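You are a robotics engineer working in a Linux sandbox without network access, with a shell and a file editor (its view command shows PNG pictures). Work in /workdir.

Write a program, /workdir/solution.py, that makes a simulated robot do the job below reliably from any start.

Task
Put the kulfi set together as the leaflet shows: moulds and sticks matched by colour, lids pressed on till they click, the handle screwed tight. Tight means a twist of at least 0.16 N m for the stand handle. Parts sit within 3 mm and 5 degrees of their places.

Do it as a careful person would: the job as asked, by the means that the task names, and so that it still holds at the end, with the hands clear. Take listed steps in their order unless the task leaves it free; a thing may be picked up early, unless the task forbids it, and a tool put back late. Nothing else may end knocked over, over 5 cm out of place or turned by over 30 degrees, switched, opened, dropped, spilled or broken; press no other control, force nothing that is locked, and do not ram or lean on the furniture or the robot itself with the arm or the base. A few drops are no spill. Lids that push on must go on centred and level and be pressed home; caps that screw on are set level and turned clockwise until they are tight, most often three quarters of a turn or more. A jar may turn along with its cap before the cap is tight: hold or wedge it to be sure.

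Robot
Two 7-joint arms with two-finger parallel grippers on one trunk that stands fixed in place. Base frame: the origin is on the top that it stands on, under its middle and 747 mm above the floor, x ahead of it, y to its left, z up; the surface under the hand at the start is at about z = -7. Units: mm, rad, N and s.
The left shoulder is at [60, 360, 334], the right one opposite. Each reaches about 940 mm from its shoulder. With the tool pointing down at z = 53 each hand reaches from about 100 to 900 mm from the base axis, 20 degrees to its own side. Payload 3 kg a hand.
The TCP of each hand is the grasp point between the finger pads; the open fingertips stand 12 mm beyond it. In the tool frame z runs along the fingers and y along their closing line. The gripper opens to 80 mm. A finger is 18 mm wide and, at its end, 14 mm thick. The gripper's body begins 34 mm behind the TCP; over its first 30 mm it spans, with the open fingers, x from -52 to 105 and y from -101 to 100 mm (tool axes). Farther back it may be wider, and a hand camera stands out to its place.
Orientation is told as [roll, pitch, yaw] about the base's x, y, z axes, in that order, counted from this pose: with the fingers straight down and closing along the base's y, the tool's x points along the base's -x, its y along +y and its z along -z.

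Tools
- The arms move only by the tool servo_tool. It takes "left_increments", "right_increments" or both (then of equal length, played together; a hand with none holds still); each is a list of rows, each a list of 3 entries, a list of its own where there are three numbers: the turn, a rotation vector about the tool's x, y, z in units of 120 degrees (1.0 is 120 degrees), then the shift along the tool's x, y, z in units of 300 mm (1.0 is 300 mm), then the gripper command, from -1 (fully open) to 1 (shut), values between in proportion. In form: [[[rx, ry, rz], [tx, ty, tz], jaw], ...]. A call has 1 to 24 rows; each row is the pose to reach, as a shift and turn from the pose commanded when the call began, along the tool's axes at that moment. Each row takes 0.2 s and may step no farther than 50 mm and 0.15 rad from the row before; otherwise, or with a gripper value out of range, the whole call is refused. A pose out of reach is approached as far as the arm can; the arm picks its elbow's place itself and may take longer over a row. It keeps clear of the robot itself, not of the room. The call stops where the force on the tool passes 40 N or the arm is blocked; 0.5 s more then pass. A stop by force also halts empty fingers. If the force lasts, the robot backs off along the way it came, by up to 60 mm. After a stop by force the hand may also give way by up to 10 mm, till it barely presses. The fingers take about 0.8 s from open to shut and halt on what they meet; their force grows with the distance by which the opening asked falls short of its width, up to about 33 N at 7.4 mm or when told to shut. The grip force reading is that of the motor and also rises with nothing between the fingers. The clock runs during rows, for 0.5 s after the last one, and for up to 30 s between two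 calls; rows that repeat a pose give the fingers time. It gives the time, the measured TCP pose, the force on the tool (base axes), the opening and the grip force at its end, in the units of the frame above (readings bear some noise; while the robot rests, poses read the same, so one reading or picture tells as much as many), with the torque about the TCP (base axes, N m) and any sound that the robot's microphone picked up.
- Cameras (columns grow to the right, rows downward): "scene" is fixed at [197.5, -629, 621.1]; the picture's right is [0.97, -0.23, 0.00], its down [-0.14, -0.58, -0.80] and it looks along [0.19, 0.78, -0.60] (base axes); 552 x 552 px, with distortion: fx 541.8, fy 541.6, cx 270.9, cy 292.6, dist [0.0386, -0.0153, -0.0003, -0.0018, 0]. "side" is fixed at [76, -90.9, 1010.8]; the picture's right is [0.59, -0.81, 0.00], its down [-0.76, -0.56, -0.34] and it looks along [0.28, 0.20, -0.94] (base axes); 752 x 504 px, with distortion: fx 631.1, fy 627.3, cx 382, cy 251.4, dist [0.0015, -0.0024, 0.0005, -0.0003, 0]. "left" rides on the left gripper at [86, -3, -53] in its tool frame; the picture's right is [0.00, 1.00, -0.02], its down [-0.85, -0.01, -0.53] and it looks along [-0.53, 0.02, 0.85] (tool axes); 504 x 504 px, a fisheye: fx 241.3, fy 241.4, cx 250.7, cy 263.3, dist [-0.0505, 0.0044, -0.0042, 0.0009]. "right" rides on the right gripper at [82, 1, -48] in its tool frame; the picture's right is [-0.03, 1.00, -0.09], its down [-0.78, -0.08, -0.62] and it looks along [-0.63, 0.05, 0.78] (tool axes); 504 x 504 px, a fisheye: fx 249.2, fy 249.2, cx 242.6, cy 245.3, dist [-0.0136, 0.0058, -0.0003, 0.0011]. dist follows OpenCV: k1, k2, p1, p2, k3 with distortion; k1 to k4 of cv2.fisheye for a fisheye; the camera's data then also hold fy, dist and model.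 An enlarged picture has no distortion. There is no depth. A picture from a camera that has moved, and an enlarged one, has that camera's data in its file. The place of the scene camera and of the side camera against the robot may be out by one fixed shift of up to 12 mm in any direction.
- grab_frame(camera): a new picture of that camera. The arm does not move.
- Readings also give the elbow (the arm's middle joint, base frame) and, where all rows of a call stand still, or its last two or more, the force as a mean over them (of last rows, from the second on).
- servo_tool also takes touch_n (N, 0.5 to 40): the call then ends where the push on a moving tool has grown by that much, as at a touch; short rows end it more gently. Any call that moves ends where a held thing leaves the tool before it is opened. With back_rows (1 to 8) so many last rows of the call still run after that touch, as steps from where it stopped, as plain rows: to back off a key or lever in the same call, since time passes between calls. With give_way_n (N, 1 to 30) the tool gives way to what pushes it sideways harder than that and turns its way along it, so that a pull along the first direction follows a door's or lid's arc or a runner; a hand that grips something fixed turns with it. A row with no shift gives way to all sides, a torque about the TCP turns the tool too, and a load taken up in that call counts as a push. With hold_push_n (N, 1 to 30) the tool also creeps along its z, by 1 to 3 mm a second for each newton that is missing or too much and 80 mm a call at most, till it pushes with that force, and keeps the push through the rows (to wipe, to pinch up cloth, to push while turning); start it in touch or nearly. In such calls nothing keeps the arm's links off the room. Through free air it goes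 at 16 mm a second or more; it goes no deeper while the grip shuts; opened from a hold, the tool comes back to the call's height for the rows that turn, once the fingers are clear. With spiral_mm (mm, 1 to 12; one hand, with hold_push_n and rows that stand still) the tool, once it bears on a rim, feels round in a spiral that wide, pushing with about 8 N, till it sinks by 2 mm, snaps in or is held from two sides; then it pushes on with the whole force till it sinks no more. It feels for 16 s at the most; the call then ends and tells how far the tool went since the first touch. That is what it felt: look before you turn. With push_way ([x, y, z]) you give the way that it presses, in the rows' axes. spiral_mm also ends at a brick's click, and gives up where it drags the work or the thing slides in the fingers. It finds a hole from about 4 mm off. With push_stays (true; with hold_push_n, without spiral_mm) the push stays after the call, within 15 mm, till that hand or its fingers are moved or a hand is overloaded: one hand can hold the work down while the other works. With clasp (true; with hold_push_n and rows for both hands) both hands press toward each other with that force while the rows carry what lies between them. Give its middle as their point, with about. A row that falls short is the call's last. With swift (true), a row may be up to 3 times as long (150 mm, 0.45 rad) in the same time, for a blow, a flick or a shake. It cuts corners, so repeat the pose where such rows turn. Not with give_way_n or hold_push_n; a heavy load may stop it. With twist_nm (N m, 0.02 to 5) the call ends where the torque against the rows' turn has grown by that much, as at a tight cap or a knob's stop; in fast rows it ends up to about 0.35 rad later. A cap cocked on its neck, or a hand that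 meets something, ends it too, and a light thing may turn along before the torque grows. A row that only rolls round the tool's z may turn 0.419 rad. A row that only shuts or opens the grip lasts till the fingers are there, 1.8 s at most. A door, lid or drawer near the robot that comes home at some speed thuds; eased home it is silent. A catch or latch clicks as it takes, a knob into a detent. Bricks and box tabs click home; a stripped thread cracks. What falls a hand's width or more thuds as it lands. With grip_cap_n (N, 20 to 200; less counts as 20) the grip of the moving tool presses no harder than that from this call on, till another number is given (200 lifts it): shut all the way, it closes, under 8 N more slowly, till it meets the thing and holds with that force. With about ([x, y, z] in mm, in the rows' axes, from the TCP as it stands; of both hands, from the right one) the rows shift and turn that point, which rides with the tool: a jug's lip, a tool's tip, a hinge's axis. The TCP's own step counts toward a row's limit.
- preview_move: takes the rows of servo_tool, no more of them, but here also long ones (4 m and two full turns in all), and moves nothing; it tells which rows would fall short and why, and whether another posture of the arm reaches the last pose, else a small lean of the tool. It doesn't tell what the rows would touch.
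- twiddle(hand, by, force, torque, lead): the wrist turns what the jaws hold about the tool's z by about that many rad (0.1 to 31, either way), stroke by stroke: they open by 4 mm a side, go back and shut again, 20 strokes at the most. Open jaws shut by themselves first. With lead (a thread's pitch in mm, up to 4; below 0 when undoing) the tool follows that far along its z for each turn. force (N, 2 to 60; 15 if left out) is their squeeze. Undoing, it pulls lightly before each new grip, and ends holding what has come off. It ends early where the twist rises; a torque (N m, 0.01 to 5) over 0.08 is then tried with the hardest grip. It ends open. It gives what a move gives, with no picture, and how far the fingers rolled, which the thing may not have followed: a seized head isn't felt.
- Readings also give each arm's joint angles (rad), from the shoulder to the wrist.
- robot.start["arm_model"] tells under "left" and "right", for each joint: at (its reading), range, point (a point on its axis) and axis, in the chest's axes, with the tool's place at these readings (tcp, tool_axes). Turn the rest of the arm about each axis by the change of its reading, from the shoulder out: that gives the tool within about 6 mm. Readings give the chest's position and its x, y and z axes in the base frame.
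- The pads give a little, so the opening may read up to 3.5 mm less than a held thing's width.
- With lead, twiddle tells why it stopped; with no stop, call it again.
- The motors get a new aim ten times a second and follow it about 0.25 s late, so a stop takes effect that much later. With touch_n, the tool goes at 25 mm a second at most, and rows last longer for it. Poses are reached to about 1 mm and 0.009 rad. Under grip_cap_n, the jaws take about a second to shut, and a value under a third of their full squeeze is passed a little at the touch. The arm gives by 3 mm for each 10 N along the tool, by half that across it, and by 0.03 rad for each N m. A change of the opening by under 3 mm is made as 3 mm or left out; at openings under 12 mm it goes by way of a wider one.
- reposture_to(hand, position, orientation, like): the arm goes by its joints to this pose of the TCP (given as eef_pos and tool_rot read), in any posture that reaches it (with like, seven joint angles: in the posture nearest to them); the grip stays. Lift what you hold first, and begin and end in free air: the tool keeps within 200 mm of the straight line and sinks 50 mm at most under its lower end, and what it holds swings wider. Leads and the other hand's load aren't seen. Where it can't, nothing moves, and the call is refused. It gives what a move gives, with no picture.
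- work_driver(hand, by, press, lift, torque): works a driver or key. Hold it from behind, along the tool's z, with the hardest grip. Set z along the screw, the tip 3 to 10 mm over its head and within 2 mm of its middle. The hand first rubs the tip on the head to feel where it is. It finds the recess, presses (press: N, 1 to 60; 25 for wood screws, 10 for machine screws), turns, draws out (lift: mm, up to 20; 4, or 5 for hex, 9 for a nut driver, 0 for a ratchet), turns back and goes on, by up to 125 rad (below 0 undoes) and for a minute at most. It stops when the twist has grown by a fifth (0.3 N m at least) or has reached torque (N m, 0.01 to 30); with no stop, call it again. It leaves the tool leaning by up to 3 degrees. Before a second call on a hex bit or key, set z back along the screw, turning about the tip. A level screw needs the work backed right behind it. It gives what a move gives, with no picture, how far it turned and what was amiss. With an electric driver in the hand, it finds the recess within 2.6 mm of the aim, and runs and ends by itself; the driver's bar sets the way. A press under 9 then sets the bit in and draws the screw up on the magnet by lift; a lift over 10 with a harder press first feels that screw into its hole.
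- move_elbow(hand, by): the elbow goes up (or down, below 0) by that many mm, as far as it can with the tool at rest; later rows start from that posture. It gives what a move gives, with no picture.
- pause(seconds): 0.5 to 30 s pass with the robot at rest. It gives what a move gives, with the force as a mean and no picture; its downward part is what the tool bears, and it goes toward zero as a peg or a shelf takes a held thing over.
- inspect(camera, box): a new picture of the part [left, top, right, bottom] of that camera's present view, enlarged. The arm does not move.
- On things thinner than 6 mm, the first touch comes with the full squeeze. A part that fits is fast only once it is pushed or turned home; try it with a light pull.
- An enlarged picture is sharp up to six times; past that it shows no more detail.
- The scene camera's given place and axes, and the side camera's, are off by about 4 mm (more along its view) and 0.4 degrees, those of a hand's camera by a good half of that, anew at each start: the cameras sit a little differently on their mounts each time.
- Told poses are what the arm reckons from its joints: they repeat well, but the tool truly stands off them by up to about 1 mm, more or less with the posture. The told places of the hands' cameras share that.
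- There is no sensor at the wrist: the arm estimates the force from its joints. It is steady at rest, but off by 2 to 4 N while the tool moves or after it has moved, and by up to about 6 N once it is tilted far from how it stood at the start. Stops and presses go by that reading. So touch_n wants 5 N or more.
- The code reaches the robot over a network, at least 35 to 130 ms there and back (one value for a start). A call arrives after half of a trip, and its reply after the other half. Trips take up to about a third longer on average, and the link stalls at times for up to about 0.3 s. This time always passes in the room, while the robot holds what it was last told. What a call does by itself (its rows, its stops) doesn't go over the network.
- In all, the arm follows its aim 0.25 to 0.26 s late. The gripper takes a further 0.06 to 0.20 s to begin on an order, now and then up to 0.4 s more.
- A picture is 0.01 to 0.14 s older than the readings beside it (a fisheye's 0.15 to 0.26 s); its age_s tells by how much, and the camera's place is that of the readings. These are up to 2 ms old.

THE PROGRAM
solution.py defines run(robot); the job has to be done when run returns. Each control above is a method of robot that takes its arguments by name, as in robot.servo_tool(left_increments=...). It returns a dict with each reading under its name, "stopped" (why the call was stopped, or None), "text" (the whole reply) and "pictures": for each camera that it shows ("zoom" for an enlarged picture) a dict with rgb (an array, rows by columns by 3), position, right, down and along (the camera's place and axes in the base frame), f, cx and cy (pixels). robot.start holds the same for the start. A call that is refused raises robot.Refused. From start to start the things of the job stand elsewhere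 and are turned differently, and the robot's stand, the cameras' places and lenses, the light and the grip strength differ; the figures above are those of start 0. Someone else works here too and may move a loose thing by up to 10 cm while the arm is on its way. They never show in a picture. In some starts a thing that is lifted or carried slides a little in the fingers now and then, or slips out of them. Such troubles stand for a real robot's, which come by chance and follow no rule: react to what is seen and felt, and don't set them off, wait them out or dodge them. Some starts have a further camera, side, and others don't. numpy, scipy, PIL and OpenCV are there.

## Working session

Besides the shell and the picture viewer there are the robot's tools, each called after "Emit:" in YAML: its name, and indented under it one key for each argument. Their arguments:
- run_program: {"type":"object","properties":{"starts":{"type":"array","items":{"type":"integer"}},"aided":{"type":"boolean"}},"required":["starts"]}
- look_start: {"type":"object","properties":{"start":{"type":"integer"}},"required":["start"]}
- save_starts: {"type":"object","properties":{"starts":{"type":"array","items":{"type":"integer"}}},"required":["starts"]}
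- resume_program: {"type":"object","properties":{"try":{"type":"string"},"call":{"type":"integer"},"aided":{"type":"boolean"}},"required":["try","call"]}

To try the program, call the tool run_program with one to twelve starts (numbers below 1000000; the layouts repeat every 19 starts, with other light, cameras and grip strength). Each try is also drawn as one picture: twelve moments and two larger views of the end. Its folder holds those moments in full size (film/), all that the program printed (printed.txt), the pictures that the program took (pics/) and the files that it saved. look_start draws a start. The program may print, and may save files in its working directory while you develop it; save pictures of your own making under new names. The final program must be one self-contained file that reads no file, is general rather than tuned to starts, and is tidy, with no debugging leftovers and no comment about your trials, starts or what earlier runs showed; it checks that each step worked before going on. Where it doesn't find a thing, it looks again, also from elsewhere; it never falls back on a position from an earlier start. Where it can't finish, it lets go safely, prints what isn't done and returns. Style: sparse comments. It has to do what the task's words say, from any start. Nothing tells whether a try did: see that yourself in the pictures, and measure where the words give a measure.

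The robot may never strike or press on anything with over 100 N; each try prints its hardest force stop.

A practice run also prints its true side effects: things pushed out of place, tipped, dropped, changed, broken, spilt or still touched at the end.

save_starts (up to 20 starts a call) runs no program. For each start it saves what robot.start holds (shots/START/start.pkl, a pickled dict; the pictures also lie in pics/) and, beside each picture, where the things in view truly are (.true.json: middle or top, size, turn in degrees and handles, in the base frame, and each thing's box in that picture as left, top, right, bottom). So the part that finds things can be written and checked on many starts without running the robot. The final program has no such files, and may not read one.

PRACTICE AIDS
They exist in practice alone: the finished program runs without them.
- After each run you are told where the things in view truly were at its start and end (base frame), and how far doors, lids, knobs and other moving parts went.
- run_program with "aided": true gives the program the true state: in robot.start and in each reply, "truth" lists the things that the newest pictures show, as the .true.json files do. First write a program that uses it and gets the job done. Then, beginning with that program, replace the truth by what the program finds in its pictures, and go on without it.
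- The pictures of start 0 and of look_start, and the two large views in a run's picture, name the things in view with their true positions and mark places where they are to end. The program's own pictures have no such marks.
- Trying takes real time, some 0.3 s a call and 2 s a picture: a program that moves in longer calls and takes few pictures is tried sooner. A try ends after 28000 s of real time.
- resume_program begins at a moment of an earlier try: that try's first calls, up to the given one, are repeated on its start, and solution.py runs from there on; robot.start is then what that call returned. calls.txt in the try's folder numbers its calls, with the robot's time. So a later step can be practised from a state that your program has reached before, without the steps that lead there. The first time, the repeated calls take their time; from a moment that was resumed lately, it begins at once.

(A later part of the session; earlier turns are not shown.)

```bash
        arm = min(self.arms, key=lambda arm: (not self.vantage_poses(arm, guess.centre, 3), bool(arm.held),
                                              abs(np.linalg.norm(guess.centre - arm.chain.shoulder) - 560)))
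        views = []
        for pose in self.vantage_poses(arm, guess.centre, 3):
            self.bring(arm, *pose)
            self.overview(arm)
            views.append(arm.zoom(guess, 25))
            views[-1].mask_hand([arm.carried(views[-1].tool)] if arm.held else [])
        self.loose.remove(guess)
        self.unsure.remove(guess)
        search = PartSearch(views or self.views, guess.at(self.stand.foot), self.bodies())
        options = search.refined([(0.7, guess)] + search.tumbled(guess.centre[:2, None] + [-55, 55]))
        score, part = max(options, key=lambda option: option[0])
        if score < 0.65:
            self.mistakes.append(guess)
            raise Trouble(f"what looked like the {guess} is something else")
        self.book(part)

    def book(self, part):
        """Enters a part that has been measured as home or as loose."""
        ring = self.stand.ring_at(part)
        seat = self.stand.seat(part.kind, ring)
        level = min(part.height, self.stand.scale * ENTRY_HEIGHT["stick"] - (seat.foot - self.stand.foot)[2])
        miss = part.foot + level * (part.axis - UP) - seat.foot
        if (np.hypot(*miss[:2]) < 3.2 and abs(miss[2]) < 2.2 and part.colour == seat.colour
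                and ring in self.stand.ready(part.kind)
                and (part.kind in ("mould", "stick") or (part.kind, ring) in self.secured)):
            self.stand.fitted.add((part.kind, ring))
        else:
            self.loose.append(part)

    def locate(self, arm, part, error, lean=0.003):
        """Measures a part from close by."""
        view = arm.zoom(part)
        blockers = [body for body in self.bodies() if not body.resembles(part)]
        blockers += [arm.carried(view.tool)] if arm.held else []
        if part.upright:
            lean = max(lean, 0.02) if part.kind == "stick" else lean
            moves = freedom([error, error, error / 2], [lean, lean, 0])
        else:
            moves = freedom([error, error, 0.4], [0.01, 0.01, 0.04])
        found, quality = fit_outline([view], part, moves, blockers)
        if quality < 0.5:
            self.mistakes.append(part)
            raise Trouble(f"the {part} is not where it was")
        return found

    def locate_stand(self, arm, view, error):
        blockers = self.loose + ([arm.carried(view.tool)] if arm.held else [])
        stand, quality = fit_outline([view], self.stand, freedom([error, error, 0], [0, 0, error / 60]), blockers)
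        if quality < 0.5:
            raise Trouble("the stand is not where it was")
        self.stand = stand

    def locate_held(self, arm):
        """Measures how the part sits in the fingers. Tells whether it has slid in them."""

        def fit(view, part, slack):
            place, axes = view.tool
            if part.kind == "mould":
                view = view.unsquashed(np.clip((arm.width + 1.8) / arm.grip.width, 0.94, 1))
            moves = freedom([1.0 * slack, 0.3, 1.5 * slack], [0.008, 0.025 * slack, 0.008], axes)
            return fit_outline([view], part, moves, pivot=place + PAD_MIDDLE * axes[:, 2]) + (view.tool,)

        view = arm.zoom(arm.carried(arm.measured))
        part, quality, tool = fit(view, arm.carried(view.tool), 1)
        if quality < 0.72:
            view = arm.look()
            place, axes = view.tool
            turned = [arm.carried(view.tool).moved(0, angle * axes[:, 1], place) for angle in np.arange(-0.8, 0.9, 0.2)]
            rough = max((fit(view, part, 3.5) for part in turned), key=lambda result: result[1])[0]
            again = fit(arm.zoom(rough), rough, 1.5)
            if again[1] > quality + 0.08:
                part, quality, tool = again
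        if quality < 0.4:
            return False
        arm.attach(part, tool)
        lean = np.arctan2(arm.held.axis[0], -arm.held.axis[2])
        planned = arm.held.at(arm.grip.foot, UP @ tool_axes(0, arm.grip.lean))
        slid = np.linalg.norm(arm.held.top - planned.top) > 3 or arm.held.axis @ planned.axis < np.cos(0.07)
        if slid:
            arm.grip = arm.grip._replace(foot=tuple(arm.held.foot), lean=lean)
        return slid


class Job(Bench):
    """The steps of the assembly."""

    MOST_TROUBLES, MOST_STEPS = 25, 130
    HOVER = {"handle": 25, "mould": 25, "lid": 38, "stick": 14}

    def __init__(self, robot):
        super().__init__(robot)
        self.attempt, self.failures = [], []
        self.steps = iter(range(self.MOST_STEPS))

    def planner(self):
        return Planner(self.arms, self.middle, self.bodies(), self.failures)

    def free_spots(self, part):
        """Flat places, the roomiest first, where the part can be set down."""
        x, y, z = self.middle
        grid = ground_grid(((150, x + 190), (y - 420, y + 420)), 2, z)
        spots = grid[roughness(self.views, grid, part.radii[0] + 13) < 0.035]
        spots = spots[(spots[:, 0] > 190) & (spots[:, 0] < x + 150) & (np.abs(spots[:, 1] - y) < 380)]
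        others = [body for body in self.bodies() if body is not part]
        room = np.min([np.linalg.norm(spots[:, None, :2] - body.hull()[:, :2], axis=2).min(1) for body in others], axis=0)
        room[np.linalg.norm((spots - self.stand.foot)[:, :2], axis=1) < self.stand.radius] = 0
        chosen = []
        while len(chosen) < 16 and room.max(initial=0) > part.radius + 8:
            chosen.append(spots[room.argmax()] + UP * TRAY_FLOOR / 2)
            room[np.linalg.norm(spots - chosen[-1], axis=1) < 45] = 0
        return chosen

    def goal_sets(self, planner, part):
        """Ever wider choices of where to bring the part: its seats, places to stand it, places to lay it."""
        seats = (self.stand.seat(part.kind, ring) for ring in self.stand.ready(part.kind))
        goals = {seat: 0.0 for seat in seats if seat.colour == part.colour}
        yield goals
        spots = feet = self.free_spots(part)
        if part.kind == "stick":
            feet = [socket.foot for socket in self.sockets if not any(map(part.at(socket.foot).resembles, self.loose))]
        goals = planner.extended(goals, [part.at(foot) for foot in feet])
        yield goals
        bearings = [] if part.kind == "lid" else np.radians(np.arange(0, 360, 45))
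        yield planner.extended(goals, [part.laid(spot, bearing) for spot in spots[:6] for bearing in bearings])

    def choose(self, kind):
        """The easiest transfer of a part of this kind, by way of stopovers where no arm can do it in one go."""
        planner = self.planner()
        choices = {part: self.goal_sets(planner, part) for part in self.loose if part.kind == kind}
        if not choices:
            raise Trouble(f"no further {kind} is to be seen")
        for good_enough in (7, 18, np.inf):
            best = min((planner.transfer(part, next(goals)) for part, goals in choices.items()),
                       key=lambda plan: plan.cost + 4 * plan.part.upright)
            if best.cost < good_enough:
                return best
        raise Trouble(f"no {kind} can be reached")

    def fetch(self, plan):
        arm, grip, part = plan.arm, plan.grip, plan.part
        self.attempt = [(arm, plan.start)]
        self.bring(arm, plan.start.place, plan.start.axes)
        arm.set_jaws(grip.width + GRASP_PLAY)
        arm.clicked = False

        def aim():
            rotation = turn(swing(plan.part.axis, part.axis))
            place = part.foot + rotation @ (plan.start.place - plan.part.foot)
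            arm.move(np.r_[place[:2], arm.place[2]], rotation @ plan.start.axes)
            return place

        arm.look()
        part = self.locate(arm, part, 4)
        hover = np.r_[aim()[:2], part.hull()[:, 2].max() + FINGERTIP + 18]
        if arm.place[2] > hover[2] + 1 and arm.feel(hover):
            raise Trouble(f"the hand met something above the {part}")
        arm.settle()
        part = self.locate(arm, part, 2)
        place = aim()
        if arm.feel(place - 3 * grip.lands * UP, 6 if grip.lands else 8, gentle=9 if grip.lands else 4):
            if arm.place[2] > place[2] + 4:
                raise Trouble(f"the hand met something beside the {part}")
            arm.move(arm.place + 0.6 * UP)
        arm.set_jaws(0)
        if not -6 < arm.width - grip.width < 3:
            arm.set_jaws(grip.width + GRASP_PLAY)
            raise Trouble(f"the fingers missed the {part}")
        self.loose.remove(plan.part)
        self.note_socket(part)
        arm.grip = grip
        arm.attach(part, arm.measured)
        arm.held = arm.held.at(arm.held.foot * [1, 0, 1], unit(arm.held.axis * [1, 0, 1]))
        ring = self.stand.ring_at(part)
        rest = self.stand.seat(part.kind, ring).foot - part.foot
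        if part.kind in ("handle", "lid") and grip.final and np.hypot(*rest[:2]) < 4 and -rest[2] < self.depth(part) - 3:
            if self.push_home(arm, arm.place + rest * UP):
                return self.finish(arm, ring)
        arm.move(arm.place + 40 * (part.axis if part.upright else UP), step=12)

    def deliver(self, arm):
        planner = self.planner()
        for goals, good_enough in zip(self.goal_sets(planner, arm.held), (4, 14, np.inf)):
            cost, goal, end = planner.delivery(arm, goals)
            if cost < good_enough:
                break
        else:
            raise Trouble(f"there is no place for the {arm.held}")
        self.attempt = [(arm, end)]
        self.bring(arm, end.place, end.axes)
        view = arm.look()
        if self.locate_held(arm):
            return
        if goals[goal]:
            self.set_down(arm, goal)
        else:
            ring = self.stand.ring_at(goal)
            self.locate_stand(arm, view, 4)
            self.fit_in(arm, ring)

    def align(self, arm, goal):
        """Brings the held part in line above `goal`. Gives the tool's place once the part is down there."""
        axes = turn(swing(arm.carried().axis, goal.axis)) @ arm.axes
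        place = goal.foot - axes @ arm.held.foot
        arm.move(place + UP * (arm.carried().foot - goal.foot)[2], axes, 10)
        return place

    def release(self, arm):
        part, arm.held = arm.carried(arm.measured), None
        self.loose.append(part)
        arm.set_jaws(arm.grip.width + RELEASE_PLAY)
        arm.move(np.r_[arm.place[:2], part.hull()[:, 2].max() + FINGERTIP + 25], step=15)
        return self.loose.pop()

    def set_down(self, arm, spot):
        if arm.feel(self.align(arm, spot) + (45 if spot.kind == "stick" else 25) * UP):
            raise Trouble(f"something is in the way of the {spot}")
        arm.settle()
        self.locate_held(arm)
        place = self.align(arm, spot)
        if not arm.feel(place - 8 * UP, 6, gentle=16) or arm.place[2] > place[2] + 6:
            raise Trouble(f"the {spot} found no flat place")
        arm.move(arm.place + 0.3 * UP)
        self.loose.append(spot.at(self.release(arm).foot, spot.axis))

    def depth(self, part):
        """How far a part goes into its seat."""
        return self.stand.scale * (ENTRY_HEIGHT[part.kind] - SEAT_HEIGHT[part.kind])

    def target(self, arm, kind, ring):
        """The seat of the held part, measured on what it goes into."""
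        if kind not in HOSTS:
            self.locate_stand(arm, arm.zoom(self.stand), 1.5)
            return self.stand.seat(kind, ring)
        seat, host = self.stand.seat(kind, ring), self.stand.seat(HOSTS[kind], ring)
        self.stand.fitted.remove((host.kind, ring))
        found = self.locate(arm, host, 1.5)
        self.stand.fitted.add((host.kind, ring))
        return seat.at(seat.foot + (found.top - host.top) * [1, 1, 0])

    def fit_in(self, arm, ring):
        seat = self.stand.seat(arm.held.kind, ring)
        hover = self.align(arm, seat) + UP * (self.depth(seat) + self.HOVER[seat.kind])
        if arm.place[2] > hover[2] + 1 and arm.feel(hover):
            raise Trouble(f"something is in the way of the {seat}")
        for _ in range(3):
            arm.settle()
            if self.locate_held(arm):
                return
            if self.push_home(arm, self.align(arm, self.target(arm, seat.kind, ring))):
                return self.finish(arm, ring)
            arm.move(np.r_[arm.place[:2], hover[2]], step=15)
        raise Trouble(f"the {seat} does not go in")

    def push_home(self, arm, place):
        """Lowers the held part into its seat by touch. Tells whether it got there."""
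        kind, depth = arm.held.kind, self.depth(arm.held)
        if not arm.feel(place - 7 * UP, 6, gentle=min(depth, 6) + 13):
            return False
        short = arm.place[2] - place[2]
        if kind == "handle":
            return short < depth - 3
        if kind == "lid":
            for force in (24, 31, 36):
                if arm.clicked or short > depth - 1:
                    break
                arm.feel(arm.place - 19 * UP, force, gentle=19)
            return arm.clicked or arm.place[2] - place[2] < 0.8
        if kind == "stick" and short < depth - 8:
            arm.feel(place - 10 * UP, 14, gentle=19)
            return arm.place[2] - place[2] < 2.5
        return short < 1.6

    def finish(self, arm, ring):
        """Lets go of a part that has gone into its seat, and checks that it is home."""
        kind = arm.held.kind
        if kind == "handle":
            self.screw_tight(arm)
        else:
            self.secured.add((kind, ring))
            self.release(arm)
        self.loose.append(self.stand.seat(kind, ring))
        self.locate_stand(arm, arm.look(), 4)
        part = self.locate(arm, self.stand.seat(kind, ring), 2, lean=0.03)
        self.loose.pop()
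        self.book(part)

    def screw_tight(self, arm):
        upright = turn(swing(arm.axes[:, 2], -UP)) @ arm.axes
        knob = arm.carried().foot[2] + GRIP_SITES["handle"][0][0] * self.stand.scale + PAD_MIDDLE
        centred = np.r_[self.stand.foot[:2], knob]
        arm.held = None
        if np.linalg.norm(centred - arm.place) > 2 or arm.axes[2, 2] > -np.cos(0.03):
            arm.set_jaws(arm.grip.width + GRASP_PLAY)
            arm.move(centred, upright, 10)
        for _ in range(4):
            arm.twiddle(12, TIGHT_TORQUE)
            if arm.reply["stopped"]:
                break
        if "torque asked" in (arm.reply["stopped"] or ""):
            self.secured.add(("handle", None))
        arm.move(arm.place + 45 * UP, step=15)

    def assemble(self):
        self.survey()
        for _ in self.steps:
            kinds = [kind for kind in ORDER if self.stand.vacant(kind)]
            if not kinds:
                return
            unsure = [part for part in self.unsure if part.kind == kinds[0]]
            loaded = [arm for arm in self.arms if arm.held and arm.held.kind == kinds[0]]
            if unsure:
                self.examine(unsure[0])
            elif loaded:
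                self.deliver(loaded[0])
            else:
                self.fetch(self.choose(kinds[0]))

    def put_aside(self, arm):
        spots = self.free_spots(arm.held)
        poses = [arm.held.at(spot) for spot in spots if arm.held.kind != "stick"]
        poses += [arm.held.laid(spot, bearing) for spot in spots[:4] for bearing in np.radians(np.arange(0, 360, 60))]
        cost, goal, end = self.planner().delivery(arm, {pose: 1 if pose.upright else 5 for pose in poses})
        if cost < np.inf:
            self.bring(arm, end.place, end.axes)
            self.set_down(arm, goal)
        elif spots:
            self.bring(arm, spots[0], TOOL_DOWN)
            arm.feel(spots[0], 6)
            self.release(arm)

    def leave(self):
        """Empties the hands and takes them clear."""
        for arm in sorted(self.arms, key=lambda arm: arm in self.parked):
            for step in [self.put_aside] * 2 + [self.park] * 2:
                if arm.held or step == self.park:
                    try:
                        step(arm)
                    except Trouble as trouble:
                        print(f"While leaving: {trouble}.")

    def run(self):
        calibrated = False
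        for _ in range(self.MOST_TROUBLES):
            try:
                if not calibrated:
                    self.find_stand()
                    self.calibrate()
                    calibrated = True
                self.assemble()
                break
            except Trouble as trouble:
                print(f"Looking again: {trouble}.")
                self.failures, self.attempt = self.failures + self.attempt, []
        self.leave()
        if not calibrated:
            print("Not done: the stand could not be measured, so no part is fitted.")
            return
        missing = [str(self.stand.seat(kind, ring)) for kind in ORDER for ring in self.stand.vacant(kind)]
        print(f"Not done: {', '.join(missing)}." if missing else "The kulfi set is assembled.")


def run(robot):
    Job(robot).run()
E
python - <<'E'
import sys; sys.path.insert(0,'/workdir/dev')
from ed import *
func('c_arm.py','zoom','''
    def zoom(self, thing, margin=7):
        """An enlarged view of the thing."""
        place, axes = self.measured
        camera = Camera(self.lens, place + axes @ self.eye, axes @ self.eye_axes)
        pixels = camera.project(thing.hull()[:, None] + margin * np.vstack([np.eye(3), -np.eye(3)])).reshape(-1, 2)
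        half = np.clip(np.ptp(pixels, axis=0).max() / 2, 36, 200)
        middle = np.clip((pixels.min(0) + pixels.max(0)) / 2, half, camera.size - half - 1)
        box = [int(v) for v in np.r_[middle - half, middle + half]]
        return self.view(self.robot.inspect(camera=self.side, box=box)["pictures"]["zoom"])
''')
sub('c_arm.py',('''    def surface(self''','''    @lru_cache(maxsize=None)
    def surface(self'''))
sub('a_geom.py',('namedtuple\n','namedtuple\nfrom functools import lru_cache\n'))
sub('z_debug.py',('''    who = traceback.extract_stack()[-2].name
''','''    who = [f.name for f in traceback.extract_stack()[:-1] if f.name[0] != '<' and f.name != 'fit'][-1]
    if who == 'refined': return out, q
    view = view[0]
'''),("    _log('  fit', who,","    if who != 'calibrate' and (who != 'spot_stand' or q < .7): _log('  fit', who,"),
("name == 'move_elbow'","name == 'reposture_to'"),
("_adj = adjust","""_wrap(Job, 'book', after=lambda s, r, p: _log('  BOOK', p, 'loose' if p in s.loose else 'home', p.foot - s.stand.seat(p.kind, s.stand.ring_at(p)).foot, f'tilt{np.degrees(p.tilt):.1f}', _true(p)))
def _refined(s, r, o):
    _D['rec'].append(('refined', '', _plain([s.views, s.model, s.blockers, o, r]), _D['truth']))
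    _log('  refined', s.model, len(s.views), *[f'{b[0]:.2f}({a[0]:.2f}){b[1].centre.round()}t{np.degrees(b[1].tilt):.0f}' for a, b in sorted(zip(o, r), key=lambda x: -x[1][0])[:3]])
_wrap(PartSearch, 'refined', after=_refined)
_adj = adjust"""),
("'' if p.upright else '~'","'~' if p in s.unsure else ''"),("'stand', s.stand.foot, '|'","f\"cpu{_D['cpu']:.0f} stand\", s.stand.foot, '|'"))
E
dev/build.sh dbg 5
cat > dev/t8.py <<'E'
# offline planner test on the first survey of runs:  t8.py runs...
from rec import *
import time,types
np.set_printoptions(suppress=True,precision=0,linewidth=200)
def job(run,k=0):
    s=int(run.split('start')[1]); st=pickle.load(open(f'shots/{s%19}/start.pkl','rb'))
    J=Job(types.SimpleNamespace(start=st))
    w,(V,stand,loose,wanted,mid),truth=list(records(run,'survey'))[k]
    for v in V: v.mask_hand()
    J.stand,J.loose,J.views,J.middle=stand,loose,V,mid; J.truth=truth; J.want=wanted
    for p in loose: J.note_socket(p)
    sp=J.spot_stand; J.travel=lambda *a:None; J.overview=lambda a:None
    def fake(v): J.stand=stand; return True
    J.spot_stand=fake; J.find_stand(); J.spot_stand=sp; J.middle=mid
    return J
def play(J,kinds=ORDER,once=False):
    o=[]; J.bring=lambda *a:None; J.locate_held=lambda a:False; J.locate_stand=lambda *a:None
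    def fi(arm,ring): J.stand.fitted.add((arm.held.kind,ring)); o.append(f'>{ring}')
    def sd(arm,spot): J.loose.append(spot); o.append(f'>{"" if spot.upright else "~"}{spot.foot[:2]}')
    J.fit_in,J.set_down=fi,sd
    try:
      for kind in kinds:
        while J.stand.vacant(kind) and len(o)<70:
            n=len(J.stand.fitted)
            p=J.choose(kind); J.loose.remove(p.part); a=p.arm; a.grip=p.grip; a.held=p.part; a.look=lambda:None
            o.append(f" {kind[0]}:{a.side[0]}{np.degrees(p.grip.lean):.0f}({p.cost:.1f})")
            try: J.deliver(a)
            finally: a.held=None
            if once and len(J.stand.fitted)>n: return ''.join(o)
    except Trouble as e: o.append(' TROUBLE '+str(e))
    return ''.join(o)
if __name__=='__main__':
  for run in sys.argv[1:]:
    J=job(run); t0=time.time()
    st,fa=find_parts(J.views,J.want,J.stand,J.bounds(),[]); print(run,J.middle,len(st),len(fa),'%.1fs'%(time.time()-t0)); J.loose=st+fa
    t0=time.time(); print('  ',play(J),'%.1fs'%(time.time()-t0))
E
export OMP_NUM_THREADS=1 OPENBLAS_NUM_THREADS=1; python dev/t8.py runs/012_start{0,2,5} > /tmp/a & python dev/t8.py runs/012_start{10,12,17}; wait; cat /tmp/a
```

```text
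1562 dev/clean.py
runs/012_start10 [319. 205.  -5.] 19 0 6.9s
    h:l12(5.0)>[192. 107.] h:r0(0.1)>None m:l24(0.9)>5 m:l24(1.3)>0 m:l36(1.3)>3 m:l36(3.8)>4 m:l48(3.5)>1 TROUBLE no mould can be reached 18.9s
runs/012_start12 [387. 130.  -7.] 19 0 1.7s
    h:r0(0.0)>None m:r12(0.5)>1 m:r12(0.5)>5 m:r12(0.7)>3 m:r36(4.5)>0 m:r0(4.5)>4 m:r0(4.8)>2 TROUBLE no lid can be reached 25.2s
runs/012_start17 [ 304. -117.   -7.] 19 0 4.4s
    h:r0(0.1)>None m:r12(0.5)>5 m:r12(0.6)>2 m:r12(0.7)>0 m:r36(3.8)>3 m:r36(3.8)>4 m:r36(3.9)>1 l:r0(0.5)>1 l:r0(1.7)>0 TROUBLE no lid can be reached 12.4s
runs/012_start0 [300. 173.  -7.] 19 0 7.2s
    h:r-36(12.6)>[192.  61.] h:r0(0.0)>None m:l24(1.3)>0 m:l36(1.5)>4 m:l-24(5.3)>5 m:l12(6.9)>[448. 213.] m:r0(2.0)>3 m:l48(15.7)>[192.  67.] m:r36(5.1)>1 TROUBLE no mould can be reached 53.1s
runs/012_start2 [390. 212.  -1.] 19 0 1.9s
    h:l12(4.4)>[234. 108.] h:r0(0.0)>None m:l12(0.5)>0 m:l24(0.8)>4 m:l36(3.8)>3 m:l36(4.4)>5 m:l-24(5.8)>1 m:l24(8.3)>[192. 128.] m:r0(3.5)>2 l:r0(0.5)>5 l:r0(0.5)>3 l:r0(0.7)>4 l:r0(1.2)>2 l:r0(1.8)>0 l:r24(6.3)>[192. 106.] l:r0(1.4)>1 s:r0(0.4)>4 s:l12(0.5)>0 s:r0(0.5)>5 s:r0(0.5)>3 s:r0(0.8)>2 s:r0(1.1)>1 39.0s
runs/012_start5 [344. 122.  -0.] 19 0 6.0s
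    h:l24(5.1)>[192.  40.] h:r0(0.2)>None m:l24(0.9)>4 m:l24(0.9)>5 m:l48(2.4)>1 m:l36(3.8)>3 m:l24(9.7)>[192.  40.] m:r0(4.8)>2 m:l48(10.7)>0 l:r0(0.4)>0 l:r0(0.5)>5 l:r0(0.8)>1 l:r0(1.6)>2 l:r12(6.2)>[192.  32.] l:r0(1.0)>3 l:r24(8.4)>[192.  32.] l:r0(2.2)>4 s:r0(0.5)>5 s:r0(0.5)>1 s:r0(0.6)>0 s:r0(0.6)>2 s:r0(0.9)>4 s:r0(0.3)>3 46.6s
```

```bash
cd /workdir && wc -l dev/*.py && cat dev/build.sh && cat dev/a_geom.py
```

```text
   248 dev/a_geom.py
   406 dev/b_vision.py
   215 dev/c_arm.py
  1562 dev/clean.py
   172 dev/d_plan.py
   521 dev/e_job.py
    12 dev/ed.py
    25 dev/kin.py
    51 dev/lib0.py
    44 dev/rec.py
    25 dev/rect.py
    37 dev/shape.py
    17 dev/sheet.py
    31 dev/t1.py
     7 dev/t10.py
    10 dev/t2.py
    31 dev/t3.py
    24 dev/t4.py
    15 dev/t5.py
    12 dev/t6.py
    20 dev/t7.py
    36 dev/t8.py
    20 dev/t9.py
    13 dev/tr.py
    82 dev/z_debug.py
  3636 total
#!/bin/bash
# build.sh [dbg [most_troubles]]
cd /workdir
cat dev/a_geom.py dev/b_vision.py dev/c_arm.py dev/d_plan.py dev/e_job.py > dev/clean.py
cp dev/clean.py solution.py
if [ "$1" = dbg ]; then sed "s/_MOST$/${2:-4}/" dev/z_debug.py >> solution.py; fi
python -m pyflakes dev/clean.py 2>/dev/null; python -c "import ast;ast.parse(open('solution.py').read())" && wc -l dev/clean.py
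"""Assembles the kulfi set in the leaflet's order: handle, moulds, lids, sticks.

The hand cameras find the parts by colour and refine them by fitting their outlines.
Lengths are in mm. Part sizes are those of a stand 178 mm wide; the set's scale is measured.
"""
import copy
from collections import Counter, namedtuple
from functools import lru_cache

import cv2
import numpy as np
from scipy.optimize import least_squares
from scipy.spatial.transform import Rotation

X, Y, UP = np.eye(3)
TOOL_DOWN = np.diag([-1.0, 1.0, -1.0])
RING_COLOURS = ("pink", "yellow", "green")
ORDER = ("handle", "mould", "lid", "stick")
HOSTS = {"lid": "mould", "stick": "lid"}

# Outer profiles as (radius, height), and further circles that show on a part.
PROFILES = {
    "handle": [(10.5, 0), (10.6, 14.9), (6.7, 22.0), (6.7, 61.2), (16.4, 70.7), (16.6, 87.8), (14.3, 91.8)],
    "mould": [(13.5, 0), (21.25, 81.65), (20.55, 82.2)],
    "lid": [(24.05, 0), (24.05, 10.45), (22.85, 11.65), (7.2, 11.9), (7.2, 16.9), (6.7, 17.4)],
    "stick": [(1.5, 0), (2.85, 2.5), (2.85, 75.0), (7.7, 75.05), (7.7, 78.5), (6.0, 80.5), (6.5, 109), (4.7, 114)],
    "socket": [(7.0, 0), (7.0, 33)],
    "post": [(7.8, 0), (7.8, 71.5), (3.8, 71.55), (3.8, 84)],
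    "plate": [(89, 0), (89, 50.5)],
    "unknown": [(900, 0), (900, 135)],
}
CIRCLES = {"mould": [(19.7, 82.2)], "lid": [(4.95, 17.4), (3.45, 15.9)]}
MOULD_FLOOR = (10.6, 1.5)
BORES = {"lid": 4.95}
RING_PITCH, RING_OUTER, RING_INNER, PLATE_HEIGHT = 61.5, 25.3, 18.5, 50.5
# Height of a part's foot above the table when it is home, and when it starts to go in.
SEAT_HEIGHT = {"handle": 71.5, "mould": 6.5, "lid": 80.6, "stick": 23.0}
ENTRY_HEIGHT = {"handle": 84.0, "mould": 50.5, "lid": 89.3, "stick": 98.0}
TRAY_FLOOR = 4.0
THREAD_LEAD, TIGHT_TORQUE = 1.25, 0.28
GRIPPER_IN_PICTURE = np.s_[470:495, 200:300]


class Trouble(Exception):
    """A step did not work; the scene has to be looked at again."""


def unit(v):
    return v / np.maximum(np.linalg.norm(v, axis=-1, keepdims=True), 1e-9)


def turn(vector):
    return Rotation.from_rotvec(vector).as_matrix()


def rotvec(matrix):
    return Rotation.from_matrix(matrix).as_rotvec()


def swing(a, b):
    """Rotation vector of the shortest turn from direction a to direction b."""
    normal = np.cross(a, b)
    sine = np.linalg.norm(normal)
    return (normal / sine if sine > 1e-6 else Y) * np.arctan2(sine, a @ b)


def heading(angle):
    return np.stack([np.cos(angle), np.sin(angle), np.zeros_like(angle)], axis=-1)


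def eased(count):
    share = np.linspace(0, 1, count + 1)[1:]
    return share ** 2 * (3 - 2 * share)


def tool_axes(yaw, pitch=0.0):
    return turn(UP * yaw) @ turn(Y * pitch) @ TOOL_DOWN


def circle(centre, axis, radius, count):
    """Points on a circle and the tangents there."""
    out = heading(np.linspace(0, 2 * np.pi, count, endpoint=False)) @ turn(swing(UP, axis)).T
    return centre + radius * out, np.cross(axis, out)


class Body:
    """A solid of revolution that stands on `foot` along `axis`."""

    def __init__(self, kind, colour, scale, foot, axis=UP):
        self.kind, self.colour, self.scale = kind, colour, scale
        self.foot, self.axis = np.array(foot, float), np.array(axis, float)
        self.radii, self.levels = scale * np.array(PROFILES[kind], float).T
        self.radius, self.height = self.radii.max(), self.levels[-1]

    def __str__(self):
        return f"{self.colour} {self.kind}"

    @property
    def centre(self):
        return self.foot + self.axis * self.height / 2

    @property
    def top(self):
        return self.foot + self.axis * self.height

    @property
    def upright(self):
        return self.axis[2] > 0.99

    @property
    def tilt(self):
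        return np.linalg.norm(swing(UP, self.axis))

    def at(self, foot, axis=UP):
        return Body(self.kind, self.colour, self.scale, foot, axis)

    def laid(self, ground, bearing):
        """The part lying on its side with its middle over `ground`."""
        slope = (self.radius - self.radii[0]) / max(self.levels[self.radii.argmax()], 1)
        along = heading(bearing)
        return self.at(ground + self.radii[0] * UP - along * self.height / 2, unit(along + slope * UP))

    def resembles(self, other):
        return (self.kind == other.kind and np.linalg.norm(self.centre - other.centre) < 9
                and self.axis @ other.axis > 0.94)

    def moved(self, shift, spin, pivot):
        rotation = turn(spin)
        return self.at(pivot + shift + rotation @ (self.foot - pivot), rotation @ self.axis)

    def contains(self, points, grow):
        offset = points - self.foot
        level = offset @ self.axis
        radius = np.sqrt(np.maximum((offset ** 2).sum(-1) - level ** 2, 0))
        return ((level > -grow) & (level < self.height + grow)
                & (radius < np.interp(level, self.levels, self.radii) + grow)
                & (radius >= self.scale * BORES.get(self.kind, 0)))

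    def hull(self):
        return np.vstack([circle(self.foot + self.axis * z, self.axis, r, 12)[0]
                          for r, z in zip(self.radii, self.levels)])

    def solids(self):
        return [self]

    def outline(self, eye):
        """Points, tangents and colour names along the edges that may show from `eye`."""
        rings = list(zip(self.radii, self.levels)) + list(self.scale * np.array(CIRCLES.get(self.kind, [])))
        curves = [circle(self.foot + self.axis * z, self.axis, r, int(np.clip(3 * r, 12, 56))) for r, z in rings]
        eye_level = (eye - self.foot) @ self.axis
        if self.kind == "mould" and eye_level > self.height:
            radius, level = self.scale * np.array(MOULD_FLOOR)
            points, tangents = circle(self.foot + self.axis * level, self.axis, radius, 48)
            mouth = points + (eye - points) * (self.height - level) / (eye_level - level)
            seen = np.linalg.norm(mouth - self.top, axis=1) < 0.88 * self.radius
            curves.append((points[seen], tangents[seen]))
        across = eye - self.foot - eye_level * self.axis
        front = unit(across)
        side = np.cross(self.axis, front)
        for r0, z0, r1, z1 in zip(self.radii, self.levels, self.radii[1:], self.levels[1:]):
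            cosine = (r0 + (r1 - r0) / (z1 - z0) * (eye_level - z0)) / max(np.linalg.norm(across), 1e-6)
            if z1 - z0 < 3 or abs(cosine) > 0.98:
                continue
            share = np.linspace(0, 1, int((z1 - z0) / 2.5) + 3)[1:-1, None]
            for sign in (-1, 1):
                out = cosine * front + sign * np.sqrt(1 - cosine ** 2) * side
                line = (r1 - r0) * out + (z1 - z0) * self.axis
                points = self.foot + r0 * out + z0 * self.axis + share * line
                curves.append((points, np.tile(unit(line), (len(points), 1))))
        points, tangents = map(np.vstack, zip(*curves))
        return points, tangents, np.full(len(points), self.colour)


class Stand:
    """The stand with the parts that are home in it, kept as (kind, ring)."""

    def __init__(self, foot, yaw, scale, colours):
        self.foot, self.axes = np.array(foot, float), turn(UP * yaw)
        self.scale, self.colours = scale, colours
        self.radius = scale * PROFILES["plate"][0][0]
        self.fitted = set()

    @property
    def centre(self):
        return self.point(None, PLATE_HEIGHT)

    @property
    def yaw(self):
        return np.arctan2(self.axes[1, 0], self.axes[0, 0])

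    def point(self, ring, height):
        offset = 0 if ring is None else RING_PITCH * heading(ring * np.pi / 3)
        return self.foot + self.scale * self.axes @ (offset + height * UP)

    def ring_centres(self):
        return np.array([self.point(ring, PLATE_HEIGHT) for ring in range(6)])

    def seat(self, kind, ring):
        """The part as it is to sit."""
        colour = {"handle": "blue", "lid": "white"}.get(kind) or self.colours[ring]
        return Body(kind, colour, self.scale, self.point(ring, SEAT_HEIGHT[kind]))

    def ring_at(self, part):
        if part.kind != "handle":
            return int(np.linalg.norm(self.ring_centres() - part.foot, axis=1).argmin())

    def vacant(self, kind):
        return [ring for ring in ([None] if kind == "handle" else range(6)) if (kind, ring) not in self.fitted]

    def ready(self, kind):
        """The vacant places that can take such a part now."""
        return [ring for ring in self.vacant(kind) if kind not in HOSTS or (HOSTS[kind], ring) in self.fitted]

    def moved(self, shift, spin, pivot):
        new = copy.copy(self)
        new.foot, new.axes = pivot + shift + turn(spin) @ (self.foot - pivot), turn(spin) @ self.axes
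        return new

    def hull(self):
        return circle(self.centre, UP, self.scale * (RING_PITCH + RING_OUTER), 24)[0]

    def solids(self):
        frame = [Body(kind, "steel", self.scale, self.foot, self.axes[:, 2]) for kind in ("plate", "post")]
        return frame + [self.seat(kind, ring) for kind, ring in self.fitted]

    def outline(self, eye):
        count = 32
        curves = [circle(centre, self.axes[:, 2], self.scale * radius, count)
                  for centre in self.ring_centres() for radius in (RING_OUTER, RING_INNER)]
        points, tangents = map(np.vstack, zip(*curves))
        return points, tangents, np.repeat(self.colours, 2 * count)


def hand_boxes(opening):
    """Lower and upper corners of boxes round the pads, fingers and gripper body, in the tool frame."""
    half = opening / 2
    finger = [((-9, half, -7), (9, half + 15, 12)),
              ((-10, half + 9, -12), (10, half + 17, -7)),
              ((-10, half + 9, -20), (10, half + 21, -12)),
              ((-11, half + 10, -34), (11, half + 26, -20))]
    boxes = []
    for (x0, y0, z0), (x1, y1, z1) in finger:
        boxes += [((x0, y0, z0), (x1, y1, z1)), ((x0, -y1, z0), (x1, -y0, z1))]
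    boxes += [((-21, -102, -56), (21, 102, -34)), ((-27, -104, -80), (27, 104, -56)),
              ((-32, -104, -126), (32, 104, -80)), ((-52, -16, -82), (-27, 16, -43))]
    return np.array(boxes, float)
```

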